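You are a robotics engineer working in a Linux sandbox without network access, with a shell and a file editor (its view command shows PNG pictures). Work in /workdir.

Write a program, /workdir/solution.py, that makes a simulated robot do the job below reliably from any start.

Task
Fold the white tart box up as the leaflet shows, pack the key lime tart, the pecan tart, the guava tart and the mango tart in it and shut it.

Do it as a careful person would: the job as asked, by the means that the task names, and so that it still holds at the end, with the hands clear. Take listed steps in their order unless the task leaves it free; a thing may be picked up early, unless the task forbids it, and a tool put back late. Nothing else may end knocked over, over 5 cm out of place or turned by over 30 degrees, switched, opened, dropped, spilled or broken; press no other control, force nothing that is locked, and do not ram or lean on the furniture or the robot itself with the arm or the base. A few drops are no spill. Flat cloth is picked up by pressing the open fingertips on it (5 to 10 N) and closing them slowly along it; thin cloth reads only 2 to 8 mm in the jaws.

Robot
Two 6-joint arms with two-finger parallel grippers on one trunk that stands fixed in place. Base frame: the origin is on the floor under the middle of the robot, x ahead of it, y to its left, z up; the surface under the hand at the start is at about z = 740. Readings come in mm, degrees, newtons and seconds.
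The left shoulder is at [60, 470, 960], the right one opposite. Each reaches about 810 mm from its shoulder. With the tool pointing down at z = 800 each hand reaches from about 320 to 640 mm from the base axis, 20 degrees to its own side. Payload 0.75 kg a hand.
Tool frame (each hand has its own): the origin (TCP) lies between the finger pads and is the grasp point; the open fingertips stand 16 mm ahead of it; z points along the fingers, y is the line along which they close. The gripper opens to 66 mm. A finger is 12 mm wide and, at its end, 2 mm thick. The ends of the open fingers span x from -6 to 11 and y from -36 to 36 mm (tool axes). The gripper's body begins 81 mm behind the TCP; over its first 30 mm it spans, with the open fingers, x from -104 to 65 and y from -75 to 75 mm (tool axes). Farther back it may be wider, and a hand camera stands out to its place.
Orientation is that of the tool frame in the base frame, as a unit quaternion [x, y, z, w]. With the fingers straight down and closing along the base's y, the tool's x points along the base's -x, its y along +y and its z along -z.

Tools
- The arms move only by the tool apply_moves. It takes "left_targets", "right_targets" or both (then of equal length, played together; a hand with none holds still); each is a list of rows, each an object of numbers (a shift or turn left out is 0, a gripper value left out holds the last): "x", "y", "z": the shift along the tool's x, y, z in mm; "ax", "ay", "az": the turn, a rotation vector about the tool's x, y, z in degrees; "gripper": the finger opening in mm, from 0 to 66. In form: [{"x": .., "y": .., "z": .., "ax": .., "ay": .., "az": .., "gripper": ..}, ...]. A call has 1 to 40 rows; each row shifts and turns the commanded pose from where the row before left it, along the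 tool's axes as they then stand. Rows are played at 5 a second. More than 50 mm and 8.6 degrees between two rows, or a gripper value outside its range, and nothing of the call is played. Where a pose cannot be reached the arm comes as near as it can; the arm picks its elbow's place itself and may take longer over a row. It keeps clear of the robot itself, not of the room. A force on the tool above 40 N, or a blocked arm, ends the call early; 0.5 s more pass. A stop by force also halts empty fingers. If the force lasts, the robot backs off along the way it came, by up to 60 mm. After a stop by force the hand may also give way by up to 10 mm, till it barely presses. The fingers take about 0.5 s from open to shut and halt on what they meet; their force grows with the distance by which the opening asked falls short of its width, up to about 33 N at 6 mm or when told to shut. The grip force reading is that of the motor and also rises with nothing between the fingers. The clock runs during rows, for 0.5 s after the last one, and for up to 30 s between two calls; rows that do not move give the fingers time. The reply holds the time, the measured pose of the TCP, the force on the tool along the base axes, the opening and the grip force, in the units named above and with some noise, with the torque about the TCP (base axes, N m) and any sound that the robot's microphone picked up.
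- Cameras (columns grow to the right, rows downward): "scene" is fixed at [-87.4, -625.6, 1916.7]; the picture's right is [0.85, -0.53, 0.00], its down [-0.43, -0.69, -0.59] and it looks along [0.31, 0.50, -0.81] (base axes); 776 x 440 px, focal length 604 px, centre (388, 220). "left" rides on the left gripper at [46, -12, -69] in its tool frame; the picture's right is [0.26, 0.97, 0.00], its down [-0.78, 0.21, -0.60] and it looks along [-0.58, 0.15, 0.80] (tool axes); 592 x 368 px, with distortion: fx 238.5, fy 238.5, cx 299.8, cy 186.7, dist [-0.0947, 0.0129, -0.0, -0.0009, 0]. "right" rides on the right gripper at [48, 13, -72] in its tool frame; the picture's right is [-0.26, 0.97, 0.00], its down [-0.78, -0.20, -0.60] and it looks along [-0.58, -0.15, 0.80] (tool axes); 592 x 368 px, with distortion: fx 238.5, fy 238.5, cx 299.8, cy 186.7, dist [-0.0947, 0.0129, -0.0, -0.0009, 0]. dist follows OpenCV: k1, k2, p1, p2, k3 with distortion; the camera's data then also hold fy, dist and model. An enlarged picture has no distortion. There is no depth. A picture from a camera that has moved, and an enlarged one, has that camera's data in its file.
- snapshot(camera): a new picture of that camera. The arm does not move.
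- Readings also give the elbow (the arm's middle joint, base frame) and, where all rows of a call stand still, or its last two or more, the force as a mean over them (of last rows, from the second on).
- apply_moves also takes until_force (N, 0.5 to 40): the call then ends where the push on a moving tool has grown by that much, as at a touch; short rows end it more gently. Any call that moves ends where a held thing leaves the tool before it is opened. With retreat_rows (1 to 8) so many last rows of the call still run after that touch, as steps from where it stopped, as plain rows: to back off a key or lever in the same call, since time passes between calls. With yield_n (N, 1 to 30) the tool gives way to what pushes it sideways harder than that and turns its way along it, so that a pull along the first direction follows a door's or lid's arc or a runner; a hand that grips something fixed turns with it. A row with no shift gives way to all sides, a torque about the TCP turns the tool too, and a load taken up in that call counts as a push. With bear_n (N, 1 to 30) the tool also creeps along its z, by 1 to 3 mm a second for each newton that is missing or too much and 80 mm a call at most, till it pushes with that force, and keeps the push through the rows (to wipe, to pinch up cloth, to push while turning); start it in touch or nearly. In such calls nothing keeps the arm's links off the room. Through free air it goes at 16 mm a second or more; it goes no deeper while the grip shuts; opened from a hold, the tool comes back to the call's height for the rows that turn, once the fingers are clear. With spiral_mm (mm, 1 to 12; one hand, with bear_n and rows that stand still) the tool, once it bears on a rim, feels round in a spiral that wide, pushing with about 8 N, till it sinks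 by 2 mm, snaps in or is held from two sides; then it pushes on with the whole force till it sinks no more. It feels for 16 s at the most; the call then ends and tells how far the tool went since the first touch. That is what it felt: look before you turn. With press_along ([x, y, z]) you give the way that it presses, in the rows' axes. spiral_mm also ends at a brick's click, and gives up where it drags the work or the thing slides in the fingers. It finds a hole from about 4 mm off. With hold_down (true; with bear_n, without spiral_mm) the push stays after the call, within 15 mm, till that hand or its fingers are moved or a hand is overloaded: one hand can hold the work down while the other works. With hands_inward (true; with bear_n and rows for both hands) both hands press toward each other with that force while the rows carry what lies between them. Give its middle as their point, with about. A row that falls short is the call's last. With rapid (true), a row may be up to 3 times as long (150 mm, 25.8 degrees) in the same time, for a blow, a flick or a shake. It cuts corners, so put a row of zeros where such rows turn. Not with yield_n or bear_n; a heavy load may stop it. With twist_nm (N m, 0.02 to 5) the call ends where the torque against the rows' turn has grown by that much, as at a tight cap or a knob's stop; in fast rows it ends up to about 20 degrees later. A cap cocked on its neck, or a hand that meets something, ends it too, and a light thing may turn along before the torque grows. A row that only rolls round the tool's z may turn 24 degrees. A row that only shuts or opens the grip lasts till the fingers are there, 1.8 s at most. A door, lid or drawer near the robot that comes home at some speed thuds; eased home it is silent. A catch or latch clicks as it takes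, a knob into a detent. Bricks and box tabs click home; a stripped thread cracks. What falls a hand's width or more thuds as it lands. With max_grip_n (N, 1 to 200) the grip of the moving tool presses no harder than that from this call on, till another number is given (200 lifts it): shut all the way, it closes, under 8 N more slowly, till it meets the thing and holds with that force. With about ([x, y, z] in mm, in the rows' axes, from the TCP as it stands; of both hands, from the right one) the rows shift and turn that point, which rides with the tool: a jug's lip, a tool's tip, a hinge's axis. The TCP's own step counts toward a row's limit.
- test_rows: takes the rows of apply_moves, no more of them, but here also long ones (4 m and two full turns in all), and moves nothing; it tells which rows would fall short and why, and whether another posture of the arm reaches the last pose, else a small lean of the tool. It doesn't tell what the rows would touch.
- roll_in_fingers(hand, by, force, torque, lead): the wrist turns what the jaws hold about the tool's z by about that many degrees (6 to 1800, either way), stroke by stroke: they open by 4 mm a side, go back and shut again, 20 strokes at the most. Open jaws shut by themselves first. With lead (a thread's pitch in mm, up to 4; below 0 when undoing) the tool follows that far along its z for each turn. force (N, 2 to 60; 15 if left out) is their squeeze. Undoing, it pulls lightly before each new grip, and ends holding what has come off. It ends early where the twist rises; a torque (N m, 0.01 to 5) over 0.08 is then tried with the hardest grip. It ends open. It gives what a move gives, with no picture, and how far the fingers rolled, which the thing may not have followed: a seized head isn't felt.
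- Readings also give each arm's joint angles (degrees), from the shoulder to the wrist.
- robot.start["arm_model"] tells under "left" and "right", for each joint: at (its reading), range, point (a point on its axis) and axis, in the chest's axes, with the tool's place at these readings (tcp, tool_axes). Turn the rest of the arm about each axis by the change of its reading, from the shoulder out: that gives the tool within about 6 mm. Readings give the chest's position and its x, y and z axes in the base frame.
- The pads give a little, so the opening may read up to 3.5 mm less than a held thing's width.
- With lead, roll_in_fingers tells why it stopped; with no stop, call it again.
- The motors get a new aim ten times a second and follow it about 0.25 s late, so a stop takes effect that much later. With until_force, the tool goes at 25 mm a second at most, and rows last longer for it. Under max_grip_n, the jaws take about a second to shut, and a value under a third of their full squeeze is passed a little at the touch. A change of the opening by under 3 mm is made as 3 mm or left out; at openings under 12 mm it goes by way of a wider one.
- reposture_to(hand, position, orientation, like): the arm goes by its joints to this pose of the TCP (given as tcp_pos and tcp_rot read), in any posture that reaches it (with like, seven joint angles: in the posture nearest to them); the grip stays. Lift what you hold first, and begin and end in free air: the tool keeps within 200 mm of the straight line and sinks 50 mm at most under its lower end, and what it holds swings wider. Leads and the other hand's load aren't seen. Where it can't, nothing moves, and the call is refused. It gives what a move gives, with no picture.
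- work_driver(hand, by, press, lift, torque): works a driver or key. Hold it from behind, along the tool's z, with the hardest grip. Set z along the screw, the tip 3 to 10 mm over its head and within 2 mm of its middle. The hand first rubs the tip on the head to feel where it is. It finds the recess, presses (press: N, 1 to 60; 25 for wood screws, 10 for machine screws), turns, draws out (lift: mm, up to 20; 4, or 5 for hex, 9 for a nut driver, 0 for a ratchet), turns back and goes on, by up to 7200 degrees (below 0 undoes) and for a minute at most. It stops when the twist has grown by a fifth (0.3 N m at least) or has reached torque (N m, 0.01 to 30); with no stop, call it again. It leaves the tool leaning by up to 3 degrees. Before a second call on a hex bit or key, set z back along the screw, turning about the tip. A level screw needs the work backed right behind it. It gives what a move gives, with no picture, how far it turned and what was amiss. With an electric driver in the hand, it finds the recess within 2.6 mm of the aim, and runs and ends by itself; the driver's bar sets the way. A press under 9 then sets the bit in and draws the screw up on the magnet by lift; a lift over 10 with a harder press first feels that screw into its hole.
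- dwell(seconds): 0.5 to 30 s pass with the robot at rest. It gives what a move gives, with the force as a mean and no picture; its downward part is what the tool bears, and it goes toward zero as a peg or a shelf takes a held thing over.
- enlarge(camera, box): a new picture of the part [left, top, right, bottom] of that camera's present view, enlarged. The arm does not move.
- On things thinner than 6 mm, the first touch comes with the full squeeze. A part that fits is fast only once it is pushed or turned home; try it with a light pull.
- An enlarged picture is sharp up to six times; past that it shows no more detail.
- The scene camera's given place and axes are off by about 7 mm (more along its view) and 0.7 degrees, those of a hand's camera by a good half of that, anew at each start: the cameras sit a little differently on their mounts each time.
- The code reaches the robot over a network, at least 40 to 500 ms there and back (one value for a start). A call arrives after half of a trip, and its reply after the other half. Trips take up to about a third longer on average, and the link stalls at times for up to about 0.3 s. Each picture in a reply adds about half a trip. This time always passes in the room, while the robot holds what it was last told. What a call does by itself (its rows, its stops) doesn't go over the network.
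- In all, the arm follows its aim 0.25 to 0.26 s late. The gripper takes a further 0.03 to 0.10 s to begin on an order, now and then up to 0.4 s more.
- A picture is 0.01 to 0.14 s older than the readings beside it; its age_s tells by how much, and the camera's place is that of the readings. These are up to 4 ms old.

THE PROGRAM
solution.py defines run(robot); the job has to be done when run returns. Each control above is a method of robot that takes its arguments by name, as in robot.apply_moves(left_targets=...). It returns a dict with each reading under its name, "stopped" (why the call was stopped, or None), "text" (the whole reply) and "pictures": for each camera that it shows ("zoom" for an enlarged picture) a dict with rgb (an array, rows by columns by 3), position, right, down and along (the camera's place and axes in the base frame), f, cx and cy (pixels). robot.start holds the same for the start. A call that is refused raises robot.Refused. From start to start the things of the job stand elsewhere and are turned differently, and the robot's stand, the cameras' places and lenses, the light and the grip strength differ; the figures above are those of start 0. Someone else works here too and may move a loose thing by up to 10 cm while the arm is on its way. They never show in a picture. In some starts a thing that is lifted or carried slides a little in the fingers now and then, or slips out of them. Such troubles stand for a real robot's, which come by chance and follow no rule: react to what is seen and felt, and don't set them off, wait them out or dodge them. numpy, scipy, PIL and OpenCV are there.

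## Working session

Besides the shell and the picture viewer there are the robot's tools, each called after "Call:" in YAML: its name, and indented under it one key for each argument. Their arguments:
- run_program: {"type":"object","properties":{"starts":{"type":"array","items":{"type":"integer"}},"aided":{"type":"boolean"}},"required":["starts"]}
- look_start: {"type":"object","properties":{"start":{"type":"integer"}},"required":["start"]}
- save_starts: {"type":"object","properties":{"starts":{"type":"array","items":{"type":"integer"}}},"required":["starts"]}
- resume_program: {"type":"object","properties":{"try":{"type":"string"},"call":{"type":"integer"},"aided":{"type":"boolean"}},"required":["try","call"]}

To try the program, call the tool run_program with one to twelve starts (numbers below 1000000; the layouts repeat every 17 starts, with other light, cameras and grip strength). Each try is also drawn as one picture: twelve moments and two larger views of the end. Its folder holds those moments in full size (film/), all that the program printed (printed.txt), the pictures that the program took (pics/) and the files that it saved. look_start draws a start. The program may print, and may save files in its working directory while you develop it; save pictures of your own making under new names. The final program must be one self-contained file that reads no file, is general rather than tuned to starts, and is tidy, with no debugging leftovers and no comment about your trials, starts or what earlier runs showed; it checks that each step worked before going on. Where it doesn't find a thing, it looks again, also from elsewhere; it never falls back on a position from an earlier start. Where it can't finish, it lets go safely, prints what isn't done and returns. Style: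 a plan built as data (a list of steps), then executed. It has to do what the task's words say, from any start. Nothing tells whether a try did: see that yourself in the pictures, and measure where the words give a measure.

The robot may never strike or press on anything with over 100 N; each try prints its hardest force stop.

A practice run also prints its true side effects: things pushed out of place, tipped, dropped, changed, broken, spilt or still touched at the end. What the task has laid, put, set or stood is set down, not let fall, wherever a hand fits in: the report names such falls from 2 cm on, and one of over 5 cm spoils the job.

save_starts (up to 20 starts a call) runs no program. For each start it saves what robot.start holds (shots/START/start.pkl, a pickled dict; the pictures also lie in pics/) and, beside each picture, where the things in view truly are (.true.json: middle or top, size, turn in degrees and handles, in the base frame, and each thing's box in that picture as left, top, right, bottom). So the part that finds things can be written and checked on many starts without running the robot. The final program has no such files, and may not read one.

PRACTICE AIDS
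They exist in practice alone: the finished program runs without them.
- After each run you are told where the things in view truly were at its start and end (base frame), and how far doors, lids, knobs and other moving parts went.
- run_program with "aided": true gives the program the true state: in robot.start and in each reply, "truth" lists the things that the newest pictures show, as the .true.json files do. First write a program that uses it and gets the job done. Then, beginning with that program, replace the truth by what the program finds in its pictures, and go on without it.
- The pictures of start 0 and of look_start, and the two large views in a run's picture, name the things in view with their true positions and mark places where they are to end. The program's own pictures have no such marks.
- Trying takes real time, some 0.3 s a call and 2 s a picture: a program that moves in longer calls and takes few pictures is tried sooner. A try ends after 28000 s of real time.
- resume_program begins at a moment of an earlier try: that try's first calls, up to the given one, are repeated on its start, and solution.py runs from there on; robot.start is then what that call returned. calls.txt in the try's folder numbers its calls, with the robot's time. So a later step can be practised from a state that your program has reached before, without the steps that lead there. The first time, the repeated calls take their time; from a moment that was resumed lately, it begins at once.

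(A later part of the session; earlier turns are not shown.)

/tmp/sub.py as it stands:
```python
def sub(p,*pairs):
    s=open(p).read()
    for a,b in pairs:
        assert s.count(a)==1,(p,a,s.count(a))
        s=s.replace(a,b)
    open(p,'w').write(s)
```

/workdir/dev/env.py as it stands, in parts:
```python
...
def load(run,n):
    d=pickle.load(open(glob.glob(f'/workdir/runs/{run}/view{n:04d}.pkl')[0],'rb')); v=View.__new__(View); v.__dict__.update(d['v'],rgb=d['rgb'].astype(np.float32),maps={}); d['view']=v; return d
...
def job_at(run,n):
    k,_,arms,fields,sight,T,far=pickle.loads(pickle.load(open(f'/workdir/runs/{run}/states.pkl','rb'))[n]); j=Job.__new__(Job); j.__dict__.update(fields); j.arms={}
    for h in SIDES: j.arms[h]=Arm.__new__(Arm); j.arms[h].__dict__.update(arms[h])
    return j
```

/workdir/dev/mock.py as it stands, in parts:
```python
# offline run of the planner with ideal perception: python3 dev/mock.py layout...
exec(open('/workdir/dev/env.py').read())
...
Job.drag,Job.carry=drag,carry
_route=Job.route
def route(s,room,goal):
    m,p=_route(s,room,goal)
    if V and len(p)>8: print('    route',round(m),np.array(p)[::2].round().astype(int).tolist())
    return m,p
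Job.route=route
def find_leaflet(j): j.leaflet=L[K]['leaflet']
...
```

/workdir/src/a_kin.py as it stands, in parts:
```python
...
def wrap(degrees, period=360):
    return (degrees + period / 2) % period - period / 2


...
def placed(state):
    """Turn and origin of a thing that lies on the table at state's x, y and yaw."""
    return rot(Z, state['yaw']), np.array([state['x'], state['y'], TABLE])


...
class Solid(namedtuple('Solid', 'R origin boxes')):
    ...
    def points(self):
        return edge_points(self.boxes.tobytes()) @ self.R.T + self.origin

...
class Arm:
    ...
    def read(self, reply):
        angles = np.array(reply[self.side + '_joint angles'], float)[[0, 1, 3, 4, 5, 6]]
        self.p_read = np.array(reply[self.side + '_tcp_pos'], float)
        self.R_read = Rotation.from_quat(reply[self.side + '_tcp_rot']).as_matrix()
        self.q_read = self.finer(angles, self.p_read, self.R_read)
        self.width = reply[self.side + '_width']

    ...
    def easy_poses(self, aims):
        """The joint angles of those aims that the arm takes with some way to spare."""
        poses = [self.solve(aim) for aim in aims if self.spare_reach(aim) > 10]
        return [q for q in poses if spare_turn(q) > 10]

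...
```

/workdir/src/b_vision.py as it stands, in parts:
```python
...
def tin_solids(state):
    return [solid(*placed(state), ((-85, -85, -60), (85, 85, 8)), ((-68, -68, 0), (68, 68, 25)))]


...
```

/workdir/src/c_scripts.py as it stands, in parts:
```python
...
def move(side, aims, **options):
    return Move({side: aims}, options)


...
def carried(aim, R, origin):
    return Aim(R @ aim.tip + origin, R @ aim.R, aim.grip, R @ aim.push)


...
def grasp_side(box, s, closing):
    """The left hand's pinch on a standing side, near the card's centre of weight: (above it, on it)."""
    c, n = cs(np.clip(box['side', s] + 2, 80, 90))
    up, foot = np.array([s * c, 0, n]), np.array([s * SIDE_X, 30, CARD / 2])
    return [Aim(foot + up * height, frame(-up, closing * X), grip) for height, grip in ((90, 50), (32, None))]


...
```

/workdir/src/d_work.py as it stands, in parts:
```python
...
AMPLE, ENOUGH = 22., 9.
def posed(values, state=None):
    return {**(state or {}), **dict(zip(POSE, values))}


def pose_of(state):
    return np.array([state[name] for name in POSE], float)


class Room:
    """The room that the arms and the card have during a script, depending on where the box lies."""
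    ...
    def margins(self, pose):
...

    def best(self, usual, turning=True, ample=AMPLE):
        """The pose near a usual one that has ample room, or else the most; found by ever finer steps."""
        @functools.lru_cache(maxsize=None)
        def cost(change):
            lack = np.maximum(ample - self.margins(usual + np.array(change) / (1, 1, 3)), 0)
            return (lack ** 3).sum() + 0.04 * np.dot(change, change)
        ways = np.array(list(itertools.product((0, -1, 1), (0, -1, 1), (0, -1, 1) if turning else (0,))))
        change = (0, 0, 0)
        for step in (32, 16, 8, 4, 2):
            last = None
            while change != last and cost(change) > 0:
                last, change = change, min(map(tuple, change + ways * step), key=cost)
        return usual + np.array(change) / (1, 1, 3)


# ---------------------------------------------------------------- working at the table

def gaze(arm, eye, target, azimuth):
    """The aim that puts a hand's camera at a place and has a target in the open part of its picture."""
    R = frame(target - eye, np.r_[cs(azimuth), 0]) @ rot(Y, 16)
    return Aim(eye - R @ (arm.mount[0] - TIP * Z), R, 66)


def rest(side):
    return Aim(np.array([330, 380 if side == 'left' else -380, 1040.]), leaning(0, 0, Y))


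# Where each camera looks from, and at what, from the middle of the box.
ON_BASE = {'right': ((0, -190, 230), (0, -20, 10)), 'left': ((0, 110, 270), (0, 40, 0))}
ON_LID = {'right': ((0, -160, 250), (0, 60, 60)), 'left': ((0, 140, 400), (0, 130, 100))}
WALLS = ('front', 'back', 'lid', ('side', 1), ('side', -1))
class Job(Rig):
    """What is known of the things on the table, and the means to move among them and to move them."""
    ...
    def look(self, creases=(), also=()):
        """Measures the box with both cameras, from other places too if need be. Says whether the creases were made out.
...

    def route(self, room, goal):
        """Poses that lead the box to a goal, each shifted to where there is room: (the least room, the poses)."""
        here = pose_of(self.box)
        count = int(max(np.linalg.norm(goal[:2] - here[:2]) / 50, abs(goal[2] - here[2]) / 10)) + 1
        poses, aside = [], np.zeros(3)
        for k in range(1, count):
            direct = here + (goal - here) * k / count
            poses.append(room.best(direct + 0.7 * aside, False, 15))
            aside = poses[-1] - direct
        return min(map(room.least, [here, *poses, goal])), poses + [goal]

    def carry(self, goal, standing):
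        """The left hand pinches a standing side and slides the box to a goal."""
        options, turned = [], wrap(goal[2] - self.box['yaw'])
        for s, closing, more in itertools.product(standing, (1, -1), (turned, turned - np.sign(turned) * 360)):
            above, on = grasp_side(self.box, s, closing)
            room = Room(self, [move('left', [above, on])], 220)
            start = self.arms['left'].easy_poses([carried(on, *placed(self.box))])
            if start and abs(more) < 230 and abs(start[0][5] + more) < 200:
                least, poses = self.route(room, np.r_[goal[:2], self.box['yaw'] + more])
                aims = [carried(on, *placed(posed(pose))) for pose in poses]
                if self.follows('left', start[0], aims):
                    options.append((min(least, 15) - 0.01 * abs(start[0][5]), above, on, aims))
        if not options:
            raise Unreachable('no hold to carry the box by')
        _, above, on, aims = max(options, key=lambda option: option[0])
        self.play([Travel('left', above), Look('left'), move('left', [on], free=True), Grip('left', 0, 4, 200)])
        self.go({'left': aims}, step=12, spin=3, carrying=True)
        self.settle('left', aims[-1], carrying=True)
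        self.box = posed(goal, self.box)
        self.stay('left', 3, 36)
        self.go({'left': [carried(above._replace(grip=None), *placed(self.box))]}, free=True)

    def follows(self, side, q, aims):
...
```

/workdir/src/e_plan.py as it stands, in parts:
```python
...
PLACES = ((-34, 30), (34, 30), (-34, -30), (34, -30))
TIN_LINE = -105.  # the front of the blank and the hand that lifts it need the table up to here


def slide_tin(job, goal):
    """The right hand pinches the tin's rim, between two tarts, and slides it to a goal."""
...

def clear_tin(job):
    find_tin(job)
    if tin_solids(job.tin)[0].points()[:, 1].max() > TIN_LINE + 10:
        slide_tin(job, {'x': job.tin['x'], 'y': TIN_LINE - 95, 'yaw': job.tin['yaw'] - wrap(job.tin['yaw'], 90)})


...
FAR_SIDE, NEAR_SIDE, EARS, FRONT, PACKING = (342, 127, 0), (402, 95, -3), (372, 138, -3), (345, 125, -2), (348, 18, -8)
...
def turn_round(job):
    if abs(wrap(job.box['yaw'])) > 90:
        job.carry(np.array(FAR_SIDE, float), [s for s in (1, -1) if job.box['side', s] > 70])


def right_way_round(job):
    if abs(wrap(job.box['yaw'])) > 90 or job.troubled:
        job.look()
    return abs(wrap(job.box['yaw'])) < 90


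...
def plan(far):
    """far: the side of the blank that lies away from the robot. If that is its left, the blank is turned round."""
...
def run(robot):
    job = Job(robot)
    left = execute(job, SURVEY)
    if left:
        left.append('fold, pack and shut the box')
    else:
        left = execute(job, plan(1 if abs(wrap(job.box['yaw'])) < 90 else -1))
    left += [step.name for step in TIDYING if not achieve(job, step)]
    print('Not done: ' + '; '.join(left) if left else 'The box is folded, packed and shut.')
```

```bash
cd /workdir; python3 - <<'E'
exec(open('/tmp/sub.py').read())
sub('src/d_work.py',
('''    def best(self, usual, turning=True, ample=AMPLE):
        """The pose near a usual one that has ample room, or else the most; found by ever finer steps."""
        @functools.lru_cache(maxsize=None)
        def cost(change):
            lack = np.maximum(ample - self.margins(usual + np.array(change) / (1, 1, 3)), 0)
            return (lack ** 3).sum() + 0.04 * np.dot(change, change)
''','''    def lack(self, pose):
        return (np.maximum(AMPLE - self.margins(pose), 0) ** 3).sum()

    def best(self, usual, turning=True):
        """The pose near a usual one that has ample room, or else the most; found by ever finer steps."""
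        @functools.lru_cache(maxsize=None)
        def cost(change):
            return self.lack(usual + np.array(change) / (1, 1, 3)) + 0.04 * np.dot(change, change)
'''),
('''        return usual + np.array(change) / (1, 1, 3)

''','''        return usual + np.array(change) / (1, 1, 3)

    def route(self, start, goal):
        """Poses that lead the box to a goal: the roomiest way through a grid about the direct one, then smoothed."""
        count = int(max(np.linalg.norm(goal[:2] - start[:2]) / 50, abs(goal[2] - start[2]) / 5)) + 1
        grid = np.array(list(itertools.product(range(-100, 76, 25), range(-250, 251, 25), [0])))
        costs, ways = np.zeros(1), start[None, None]
        for poses in [*(direct + grid for direct in np.linspace(start, goal, count + 1)[1:-1]), goal[None]]:
            swerves = np.linalg.norm(poses[:, None] - ways[:, -1] - (goal - start) / count, axis=2)
            totals = costs + (swerves / 6) ** 4
            costs = totals.min(1) + [self.lack(pose) for pose in poses]
            ways = np.concatenate([ways[totals.argmin(1)], poses[:, None]], axis=1)
        way = ways[0]
        for k in [*range(1, count)] * 2:
            way[k] = self.best((way[k - 1] + way[k + 1]) / 2, False)
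        return way

'''),
('''    def route(self, room, goal):
        """Poses that lead the box to a goal, each shifted to where there is room: (the least room, the poses)."""
        here = pose_of(self.box)
        count = int(max(np.linalg.norm(goal[:2] - here[:2]) / 50, abs(goal[2] - here[2]) / 10)) + 1
        poses, aside = [], np.zeros(3)
        for k in range(1, count):
            direct = here + (goal - here) * k / count
            poses.append(room.best(direct + 0.7 * aside, False, 15))
            aside = poses[-1] - direct
        return min(map(room.least, [here, *poses, goal])), poses + [goal]

''',''),
('''                least, poses = self.route(room, np.r_[goal[:2], self.box['yaw'] + more])
                aims = [carried(on, *placed(posed(pose))) for pose in poses]
                if self.follows('left', start[0], aims):
                    options.append((min(least, 15) - 0.01 * abs(start[0][5]), above, on, aims))
''','''                poses = room.route(pose_of(self.box), np.r_[goal[:2], self.box['yaw'] + more])
                aims = [carried(on, *placed(posed(pose))) for pose in poses[1:]]
                if self.follows('left', start[0], aims):
                    options.append((min(15, *map(room.least, poses)) - 0.01 * abs(start[0][5]), above, on, aims))
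'''))
sub('src/e_plan.py',
("TIN_LINE = -105.  # the front of the blank and the hand that lifts it need the table up to here\n",
 "TIN_LINE = -105.  # the front of the blank and the hand that lifts it need the table up to here\nTIN_CORNER = (490., -205.)  # where the tin's left rim is clear of a blank that is turned round\n"),
('''    if tin_solids(job.tin)[0].points()[:, 1].max() > TIN_LINE + 10:
        slide_tin(job, {'x': job.tin['x'], 'y': TIN_LINE - 95, 'yaw': job.tin['yaw'] - wrap(job.tin['yaw'], 90)})
''','''    x, line = TIN_CORNER if is_reversed(job.box) else (job.tin['x'], TIN_LINE)
    if tin_solids(job.tin)[0].points()[:, 1].max() > line + 10:
        slide_tin(job, {'x': x, 'y': line - 95, 'yaw': job.tin['yaw'] - wrap(job.tin['yaw'], 90)})
'''),
('''def clear_tin(job):''','''def is_reversed(box):
    """Whether the lid lies to the right."""
    return abs(wrap(box['yaw'])) > 90


def clear_tin(job):'''),
('''    if abs(wrap(job.box['yaw'])) > 90:
        job.carry''','''    if is_reversed(job.box):
        job.carry'''),
('''    if abs(wrap(job.box['yaw'])) > 90 or job.troubled:
        job.look()
    return abs(wrap(job.box['yaw'])) < 90
''','''    if is_reversed(job.box) or job.troubled:
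        job.look()
    return not is_reversed(job.box)
'''),
("plan(1 if abs(wrap(job.box['yaw'])) < 90 else -1)","plan(-1 if is_reversed(job.box) else 1)"))
sub('dev/mock.py',
('''_route=Job.route
def route(s,room,goal):
    m,p=_route(s,room,goal)
    if V and len(p)>8: print('    route',round(m),np.array(p)[::2].round().astype(int).tolist())
    return m,p
Job.route=route''','''_route=Room.route
def route(s,a,goal):
    p=_route(s,a,goal)
    if V: print('    route',np.array([s.margins(x) for x in p]).min(0).round(),np.array(p)[::max(1,len(p)//10)].round().astype(int).tolist())
    return p
Room.route=route'''))
E
grep -n "route\|\.best(" dev/*.py dev/*.sh | head; cat > /tmp/l4.py <<'E'
exec(open('/workdir/dev/env.py').read())
run='077_start202'
st=pickle.load(open(f'runs/{run}/states.pkl','rb'))
n=[k for k in st if pickle.loads(st[k])[0] in (8,)][0]
j=job_at(run,n); p0=pose_of(j.box); l0=pose_of(j.leaflet); rng=np.random.default_rng(0)
j.tin=posed((490,-300,0))
for i in range(10):
    j.box=posed(p0+rng.uniform(-1,1,3)*(12,35,12),j.box); j.leaflet=posed(l0+rng.normal(size=3)*(3,3,.7))
    goal=np.array(FAR_SIDE,float); turned=wrap(goal[2]-j.box['yaw']); out=[]
    for s,closing,more in itertools.product([s for s in (1,-1) if j.box['side',s]>70],(1,-1),(turned,turned-np.sign(turned)*360)):
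        above,on=grasp_side(j.box,s,closing); room=Room(j,[move('left',[above,on])],220)
        start=j.arms['left'].easy_poses([carried(on,*placed(j.box))])
        if start and abs(more)<230 and abs(start[0][5]+more)<200:
            t=time.time(); P=room.route(pose_of(j.box),np.r_[goal[:2],j.box['yaw']+more])
            M=np.array([room.margins(p) for a,b in zip(P,P[1:]) for p in np.linspace(a,b,6)]).min(0)
            out.append(f'{more:.0f}: {M[3]:.0f}/{M[5]:.0f}/{M[7]:.0f}/{M[9]:.0f} least {min(map(room.least,P)):.0f} j{max(np.linalg.norm((a-b)[:2]) for a,b in zip(P,P[1:])):.0f} {time.time()-t:.0f}s')
            if i==0: print(P.round().astype(int).tolist())
    print(pose_of(j.box).round(),' | '.join(out))
E
python3 /tmp/l4.py
```

```text
dev/mock.py:50:_route=Room.route
dev/mock.py:51:def route(s,a,goal):
dev/mock.py:52:    p=_route(s,a,goal)
dev/mock.py:53:    if V: print('    route',np.array([s.margins(x) for x in p]).min(0).round(),np.array(p)[::max(1,len(p)//10)].round().astype(int).tolist())
dev/mock.py:55:Room.route=route
[[334, 125, -160], [334, 150, -165], [334, 175, -169], [334, 200, -174], [328, 219, -179], [322, 237, -184], [318, 252, -189], [315, 267, -194], [313, 286, -199], [312, 300, -204], [311, 310, -209], [311, 316, -213], [310, 320, -218], [309, 323, -223], [310, 323, -228], [310, 324, -233], [311, 324, -238], [312, 325, -243], [312, 319, -248], [312, 307, -252], [313, 296, -257], [313, 288, -262], [313, 277, -267], [313, 261, -272], [320, 249, -277], [326, 234, -282], [331, 222, -287], [334, 207, -292], [343, 196, -296], [350, 182, -301], [356, 171, -306], [360, 157, -311], [362, 146, -316], [364, 138, -321], [365, 134, -326], [365, 131, -331], [366, 129, -336], [366, 128, -340], [366, 128, -345], [363, 127, -350], [361, 127, -355], [342,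 127, -360]]
[[334, 125, -160], [322, 128, -155], [317, 123, -150], [314, 115, -145], [312, 103, -140], [311, 93, -135], [311, 86, -130], [311, 75, -125], [311, 66, -120], [311, 60, -115], [312, 50, -110], [314, 35, -105], [313, 17, -100], [313, -5, -95], [313, -21, -90], [313, -32, -85], [313, -45, -80], [313, -57, -75], [311, -66, -70], [313, -69, -65], [313, -71, -60], [314, -72, -55], [311, -68, -50], [308, -59, -45], [313, -47, -40], [322, -35, -35], [330, -16, -30], [339, 6, -25], [345, 29, -20], [351, 53, -15], [353, 78, -10], [356, 102, -5], [342, 127, 0]]
[ 334.  125. -160.] -200: 89/21/22/17 least 7 j25 5s | 160: 88/23/20/17 least 7 j28 4s
[ 333.  157. -148.] -212: 87/21/22/61 least 7 j21 5s | 148: 84/29/18/24 least 7 j30 4s
[ 339.  108. -143.] 143: 89/23/18/23 least 7 j30 4s
[ 325.  135. -160.] -200: 84/22/26/30 least 7 j23 5s | 160: 89/22/20/27 least 7 j28 4s
[ 333.  133. -137.] 137: 86/22/19/25 least 7 j29 4s
[ 335.  133. -157.] -203: 90/22/22/23 least 7 j21 5s | 157: 89/26/20/22 least 7 j28 4s
[ 330.  168. -138.] 138: 89/27/16/31 least 7 j27 4s
[ 333.  129. -151.] -209: 87/20/22/27 least 7 j23 5s | 151: 88/22/16/27 least 7 j29 4s
[ 320.  164. -142.] 142: 83/22/17/27 least 7 j30 4s
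[ 326.  116. -150.] 150: 88/30/19/16 least 7 j29 4s
```

```bash
cd /workdir; python3 dev/mock.py -v 8 15 2>&1 | cut -c1-330 | grep -v "^fold\|^pack\|^crease"; ls runs | grep -E "start(8|15|134|202|212|110|127|144)$" | tail -20
```

```text
find the leaflet 0
find the blank 0
calibrate the arms 0
measure the leaflet 61
move the tin out of the way 66
put the blank within reach 72
    drag [ 345.4  127.8 -167. ]
calibrate the arms there 99
raise a side 159
turn the lid to the left 208
    route [ 22.  22.  22. 122.   7.  22. 182.  56. 237.  46.] [[345, 128, -167], [345, 145, -187], [357, 152, -207], [397, 152, -226], [418, 152, -246], [419, 152, -266], [418, 152, -286], [418, 152, -306], [388, 132, -325], [370, 128, -345]]
    route [ 22.  22.  22.  98.   7.  50. 186.  24. 279.  47.] [[345, 128, -167], [326, 128, -152], [321, 128, -138], [320, 128, -123], [319, 127, -108], [319, 127, -93], [319, 127, -79], [318, 127, -64], [318, 127, -49], [335, 127, -34], [358, 127, -20], [356, 127, -5]]
    carry [342. 127.   0.]
raise a side 236
    route [ 22.  22.  22. 122. 189. 131. 170. 183. 316. 175.] [[342, 127, 0], [372, 138, -3]]
    route [ 22.  22.  22. 122. 189. 131. 170. 183. 343. 175.] [[342, 127, 0], [372, 138, -3]]
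    route [ 22.  22.  22. 122.   7. 131. 342. 183. 352. 175.] [[342, 127, 0], [372, 138, -3]]
    route [ 22.  22.  22. 122.   7. 131. 342. 183. 376. 175.] [[342, 127, 0], [372, 138, -3]]
    carry [372. 138.  -3.]
    vantage off right 43
raise the front wall 499
roll the inner wall over 543
    route [ 22.  22.  22. 125. 193. 164. 170. 195. 309. 221.] [[372, 138, -3], [345, 123, -2]]
    route [ 22.  22.  22. 125. 193. 164. 170. 195. 336. 221.] [[372, 138, -3], [345, 123, -2]]
    route [ 22.  22.  22. 125.  10. 164. 342. 195. 351. 221.] [[372, 138, -3], [345, 123, -2]]
    route [ 22.  22.  22. 125.  10. 164. 342. 195. 374. 221.] [[372, 138, -3], [345, 123, -2]]
    carry [345. 123.  -2.]
click the tabs in 612
press the front wall home 612
raise the back wall 637
    route [  6.  22.  13. 123. 190. 163. 180. 223. 206. 160.] [[343, 53, -2], [346, 36, -6], [350, 18, -10]]
    route [  6.  22.  13. 123. 190. 163. 180. 223. 224. 160.] [[343, 53, -2], [346, 36, -6], [350, 18, -10]]
    route [ 22.  22.  22. 123.   8. 163. 350. 223. 281. 160.] [[343, 53, -2], [356, 36, -6], [350, 18, -10]]
    route [ 22.  22.  22. 123.   8. 163. 350. 223. 294. 160.] [[343, 53, -2], [356, 36, -6], [350, 18, -10]]
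    carry [350.  18. -10.]
shut the lid 1029
put the tin back 1084
take the hands away 1089
8 ok 1093 s sim 26 s cpu 55d55cccc {'turn': (9, 'raise the front wall'), 'fixed': (13, 'turn the lid to the left'), 'arms': (15, 'fold an ear in')}
find the leaflet 0
find the blank 0
calibrate the arms 0
measure the leaflet 55
move the tin out of the way 60
put the blank within reach 87
    drag [ 317.7  143.2 -155. ]
calibrate the arms there 114
raise a side 172
turn the lid to the left 226
    route [ 22.  22.  22.  79.   7.  22. 120.  25. 309.  37.] [[318, 143, -155], [314, 235, -175], [300, 294, -194], [300, 332, -214], [302, 330, -233], [304, 307, -253], [313, 257, -272], [331, 223, -292], [356, 195, -311], [363, 169, -331], [364, 137, -350]]
    route [ 22.  22.  22.  82.   7.  27. 133.  21. 214.  29.] [[318, 143, -155], [320, 110, -140], [322, 70, -126], [325, 33, -111], [327, -14, -97], [329, -41, -82], [305, -67, -68], [307, -68, -53], [314, -51, -39], [339, 6, -24], [353, 76, -10]]
    carry [342. 127.   0.]
raise a side 256
    route [ 22.  22.  22. 122. 189. 131.  90.  21. 285. 141.] [[342, 127, 0], [374, 118, -2]]
    route [ 22.  22.  22. 122. 189. 131.  90.  21. 311. 141.] [[342, 127, 0], [374, 118, -2]]
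    route [ 22.  22.  22. 122.   7. 131. 245.  21. 307. 141.] [[342, 127, 0], [374, 118, -2]]
    route [ 22.  22.  22. 122.   7. 131. 246.  21. 330. 141.] [[342, 127, 0], [374, 118, -2]]
    carry [374.  118.   -1.7]
    vantage off right 40
    route [ 22.  22.  22. 142. 210. 180.  90.  21. 285. 141.] [[374, 118, -2], [362, 146, -2]]
    route [ 22.  22.  22. 142. 210. 180.  90.  21. 311. 141.] [[374, 118, -2], [362, 146, -2]]
    route [ 22.  22.  22. 142.  27. 180. 245.  21. 307. 141.] [[374, 118, -2], [362, 146, -2]]
    route [ 22.  22.  22. 142.  27. 180. 246.  21. 330. 141.] [[374, 118, -2], [362, 146, -2]]
    carry [362.  146.   -2.3]
    vantage off right 43
raise the front wall 542
roll the inner wall over 586
    route [ 22.  22.  22. 125. 193. 164.  93.  22. 289. 201.] [[362, 146, -2], [345, 123, -2]]
    route [ 22.  22.  22. 125. 193. 164.  93.  22. 315. 201.] [[362, 146, -2], [345, 123, -2]]
    route [ 22.  22.  22. 125.  10. 164. 248.  22. 322. 201.] [[362, 146, -2], [345, 123, -2]]
    route [ 22.  22.  22. 125.  10. 164. 249.  22. 345. 201.] [[362, 146, -2], [345, 123, -2]]
    carry [345. 123.  -2.]
click the tabs in 655
press the front wall home 655
raise the back wall 680
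    route [  6.  22.  13. 123. 190. 163. 132. 147. 189. 139.] [[343, 53, -2], [346, 36, -6], [350, 18, -10]]
    route [  6.  22.  13. 123. 190. 163. 133. 147. 204. 139.] [[343, 53, -2], [346, 36, -6], [350, 18, -10]]
    route [ 22.  22.  22. 123.   8. 163. 280. 141. 251. 139.] [[343, 53, -2], [356, 36, -6], [350, 18, -10]]
    route [ 22.  22.  22. 123.   8. 163. 281. 141. 263. 139.] [[343, 53, -2], [356, 36, -6], [350, 18, -10]]
    carry [350.  18. -10.]
shut the lid 1067
put the tin back 1122
take the hands away 1171
15 ok 1173 s sim 29 s cpu 55d55ccccc {'turn': (8, 'raise the front wall'), 'fixed': (13, 'turn the lid to the left'), 'arms': (15, 'fold an ear in')}
064_start15
064_start8
066_start8
068_start8
075_start110
076_start110
076_start134
077_start202
077_start212
```

```bash
cd /workdir; cat > /tmp/l5.py <<'E'
exec(open('/workdir/dev/env.py').read())
for run in ('077_start202','077_start212','076_start134','076_start110','075_start110'):
    st=pickle.load(open(f'runs/{run}/states.pkl','rb'))
    for n in st:
        k=pickle.loads(st[n])[0]
        if k in (8,9):
            j=job_at(run,n); print(run,n,k,pose_of(j.box).round(),j.arms['left'].q.round())
E
python3 /tmp/l5.py; grep -n "turn the lid" -A25 runs/077_start212/log.txt | cut -c1-200 | head -50
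```

```text
077_start202 105 8 [ 330.  141. -149.] [ 37.  13.  97.   9.  76. -22.]
077_start202 116 9 [342. 127.   0.] [ 57.  14. 115.   4.  52. 151.]
077_start212 84 8 [ 349.  128. -167.] [ 40.  18.  91.   2.  76. -24.]
077_start212 94 9 [342. 127.   0.] [ 61.  15. 114.  -4.  50. 149.]
076_start134 107 8 [ 325.  145. -148.] [ 36.  12.  99.   9.  76. -23.]
076_start134 119 9 [342. 127.   0.] [ 57.  14. 115.   4.  52. 151.]
076_start110 84 8 [ 355.  127. -167.] [ 40.  18.  90.   2.  76. -25.]
076_start110 95 9 [342. 127.   0.] [ 61.  15. 114.  -4.  50. 150.]
075_start110 84 8 [ 354.  128. -166.] [ 40.  18.  90.   1.  76. -25.]
075_start110 95 9 [342. 127.   0.] [ 61.  15. 114.  -4.  50. 150.]
143:#84 t=241 STEP 8 turn the lid to the left
144-#84 t=241 CARRY [ 348.7  127.6 -167.4] -> [342. 127.   0.]
145-#85 t=247    go R [128.9 490.6 298.5] e=[-0.3 -0.6 -1.5] w=66.0 | x=348 y=125 yaw=-168
146-#86 t=249    go L [-94.   30.6  91.8] e=[-2.6  0.6  0.3] w=50.0 | x=348 y=125 yaw=-168
147-#87 t=249   refine box left 0.90/104 [ 348.9  126.6 -167.2] moved [ 0.2 -1.   0.1] err x=+1.0 y=+1.3 yaw=+0.9
148-#88 t=250    go L [-88.9  28.5  30.2] e=[ 2.5 -1.5 -3.3] w=50.0 | x=348 y=125 yaw=-168
149-#89 t=252    go L [-87.   27.4  27.7] e=[ 4.4 -2.6 -5.8] w=1.6 | x=344 y=125 yaw=-168
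150-#91 t=267    go L [ 89.  -50.   33.6] e=[-0.3  0.1  0.1] w=1.6 | ear--=-44 x=342 y=129 yaw=-1
151-#92 t=268    go L [ 89.3 -49.6  33.5] e=[ 0.   0.5 -0. ] w=1.6 | ear--=-44 x=342 y=129 yaw=-1
152-#93 t=269    go L [-91.5  29.7  33.8] e=[-0.1 -0.3  0.3] w=35.6 | ear--=-44 x=341 y=129 yaw=-1
153-#94 t=270    go L [-92.3  28.3  93.5] e=[-0.9 -1.7  2. ] w=35.6 | ear--=-44 x=341 y=129 yaw=-1
154-#94 t=270   -> ok 
155-#94 t=270 STEP 9 raise a side
156-#95 t=275    go L [-12.3 251.9 300.6] e=[-0.3 -1.1  0.6] w=35.6 | x=341 y=129 yaw=-1
157-#96 t=282    go R [-21.5 -21.6  81. ] e=[-1.5  1.  -2.2] w=66.0 | ear--=-44 x=341 y=129 yaw=-1
158-#97 t=282   refine box right 0.92/107 [339.9 128.   -0.5] moved [-2.1  1.  -0.5] err side-=+3.5 ear--=+5.9 x=-1.4 y=-1.2 yaw=+0.4
159-#98 t=284    go R [-23.7 -23.8  20.2] e=[-3.7 -1.2  1.1] w=66.0 | ear--=-44 x=341 y=129 yaw=-1
160-#99 t=286    go R [-21.1 -21.4   7. ] e=[-1.1  1.3 -1.2] w=66.0 | ear--=-44 x=342 y=130 yaw=-1
161-#100 t=290    go L [121.1  47.1  73.1] e=[-1.3 -0.7  0.1] w=65.6 | ear--=-44 x=342 y=130 yaw=-1
162-#101 t=290   refine box left 0.94/102 [343.3 129.6  -0.2] moved [ 1.3  2.6 -0.2] err side-=+3.5 ear--=+5.9 x=+1.0 y=-0.6 yaw=+0.6
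163-#102 t=291    go L [118.6  48.6   9.6] e=[-3.7  0.8 -3.4] w=65.6 | ear--=-44 x=342 y=130 yaw=-1
164-#103 t=294    go L [112.8  49.3   2.1] e=[ 0.5  1.6 -0.9] w=66.0 | ear--=-44 x=342 y=130 yaw=-1
165-#104 t=298    go L [114.   40.9  12.2] e=[-0.   1.9 -0.6] w=66.0 | side+=6 ear--=-44 x=342 y=130 yaw=-1
166-#105 t=301    go L [108.1  41.6  32.2] e=[ 1.7  2.6 -0.7] w=66.0 | side+=27 ear--=-44 x=342 y=131 yaw=-1
167-#106 t=307    go L [29.1 38.7 35.5] e=[ 4.3 -0.3  6.2] w=65.2 | side+=146 ear++=-24 ear+-=-24 ear--=-44 x=342 y=131 yaw=-1
168-#108 t=316    go L [86.3 40.  91.5] e=[ 0.9  0.9 -1.2] w=65.6 | side+=92 ear++=-39 ear+-=-41 ear--=-44 x=342 y=131 yaw=-0
```

```bash
cd /workdir; (python3 dev/mock.py 0 1 2 3 4 5 6 7 > /tmp/mock_a.txt 2>&1 &  python3 dev/mock.py 9 10 11 12 13 14 16 > /tmp/mock_b.txt 2>&1; wait); cat /tmp/mock_a.txt /tmp/mock_b.txt | cut -c1-200; awk 'length>120{print FILENAME": "FNR}' src/*.py; dev/mk.sh "CFG.update()"; cat dev/mk.sh dev/sum.sh
```

```text
0 ok 1060 s sim 22 s cpu 55d55cccc {'turn': (8, 'raise the front wall'), 'fixed': (14, 'crease a wing'), 'arms': (14, 'raise a side')}
1 ok 1047 s sim 21 s cpu 5555cccc {'turn': (9, 'crease a wing'), 'fixed': (27, 'raise a side'), 'arms': (14, 'raise a side')}
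2 ok 1068 s sim 21 s cpu 55d55cccc {'turn': (8, 'raise the front wall'), 'fixed': (14, 'crease a wing'), 'arms': (14, 'raise a side')}
3 ok 1051 s sim 22 s cpu 5555cccc {'turn': (8, 'raise the front wall'), 'fixed': (10, 'fold an ear in'), 'arms': (14, 'raise a side')}
4 ok 1103 s sim 22 s cpu 55d55cccc {'turn': (8, 'raise the front wall'), 'fixed': (14, 'crease a wing'), 'arms': (14, 'raise a side')}
5 ok 1191 s sim 29 s cpu 55d55cccccc {'turn': (8, 'crease a wing'), 'fixed': (23, 'calibrate the arms'), 'arms': (14, 'raise a side')}
6 ok 1070 s sim 20 s cpu 55d55cccc {'turn': (10, 'calibrate the arms'), 'fixed': (14, 'crease a wing'), 'arms': (14, 'raise a side')}
7 ok 1134 s sim 28 s cpu 55d55ccccc {'turn': (8, 'crease a wing'), 'fixed': (27, 'raise a side'), 'arms': (14, 'raise a side')}
9 ok 1051 s sim 21 s cpu 5555cccc {'turn': (8, 'raise a side'), 'fixed': (14, 'crease a wing'), 'arms': (14, 'raise a side')}
10 ok 1073 s sim 22 s cpu 55d55cccc {'turn': (8, 'raise the front wall'), 'fixed': (14, 'crease a wing'), 'arms': (14, 'raise a side')}
11 ok 1141 s sim 29 s cpu 55d55ccccc {'turn': (11, 'crease a wing'), 'fixed': (3, 'raise a side'), 'arms': (14, 'raise a side')}
12 ok 1043 s sim 22 s cpu 5555cccc {'turn': (8, 'raise the front wall'), 'fixed': (14, 'crease a wing'), 'arms': (14, 'raise a side')}
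13 ok 1091 s sim 21 s cpu 55d55cccc {'turn': (11, 'calibrate the arms there'), 'fixed': (14, 'crease a wing'), 'arms': (14, 'raise a side')}
14 ok 1200 s sim 28 s cpu 55d55cccccc {'turn': (8, 'crease a wing'), 'fixed': (27, 'raise a side'), 'arms': (14, 'raise a side')}
16 ok 1167 s sim 28 s cpu 55dd55cccc {'turn': (9, 'crease a wing'), 'fixed': (27, 'raise a side'), 'arms': (14, 'raise the front wall')}
built
#!/bin/bash
# usage: mk.sh "python lines appended"   (no argument: the clean solution)
cd /workdir
if [ $# -eq 0 ]; then cat src/*.py > solution.py; else (cat src/*.py dev/wrap.py; echo "$1") > solution.py; fi
python3 -m py_compile solution.py && python3 -c "import runpy; runpy.run_path('solution.py')" && echo built
#!/bin/bash
# short account of runs: dev/sum.sh 064
for d in /workdir/runs/$1*; do echo "== $(basename $d) $(tail -1 $d/log.txt)"; python3 - $d <<'P'
import sys,re
step=''; out=[]; last=''
for l in open(sys.argv[1]+'/log.txt'):
    l=l.strip()
    if 'STEP' in l: step=l.split('STEP ')[1].split()[0]+'@'+l.split()[0]
    elif ' fit(' in l: last=re.sub(r' x=\S+ y=\S+ yaw=\S+| side-=-\S+|\[.*\]| \S+s$','',l.split(') ',1)[1])
    elif 'FAILED' in l or 'RAISED' in l or 'REFUSED' in l or 'Error' in l or (re.search('-> ok .',l)): print('  ',step,l.split(None,2)[2][:110],'|',last[:90])
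    elif 'TEXT' in l and 'left the tool' not in l and 'click' not in l: print('  ',step,l[:150])
P
done
```

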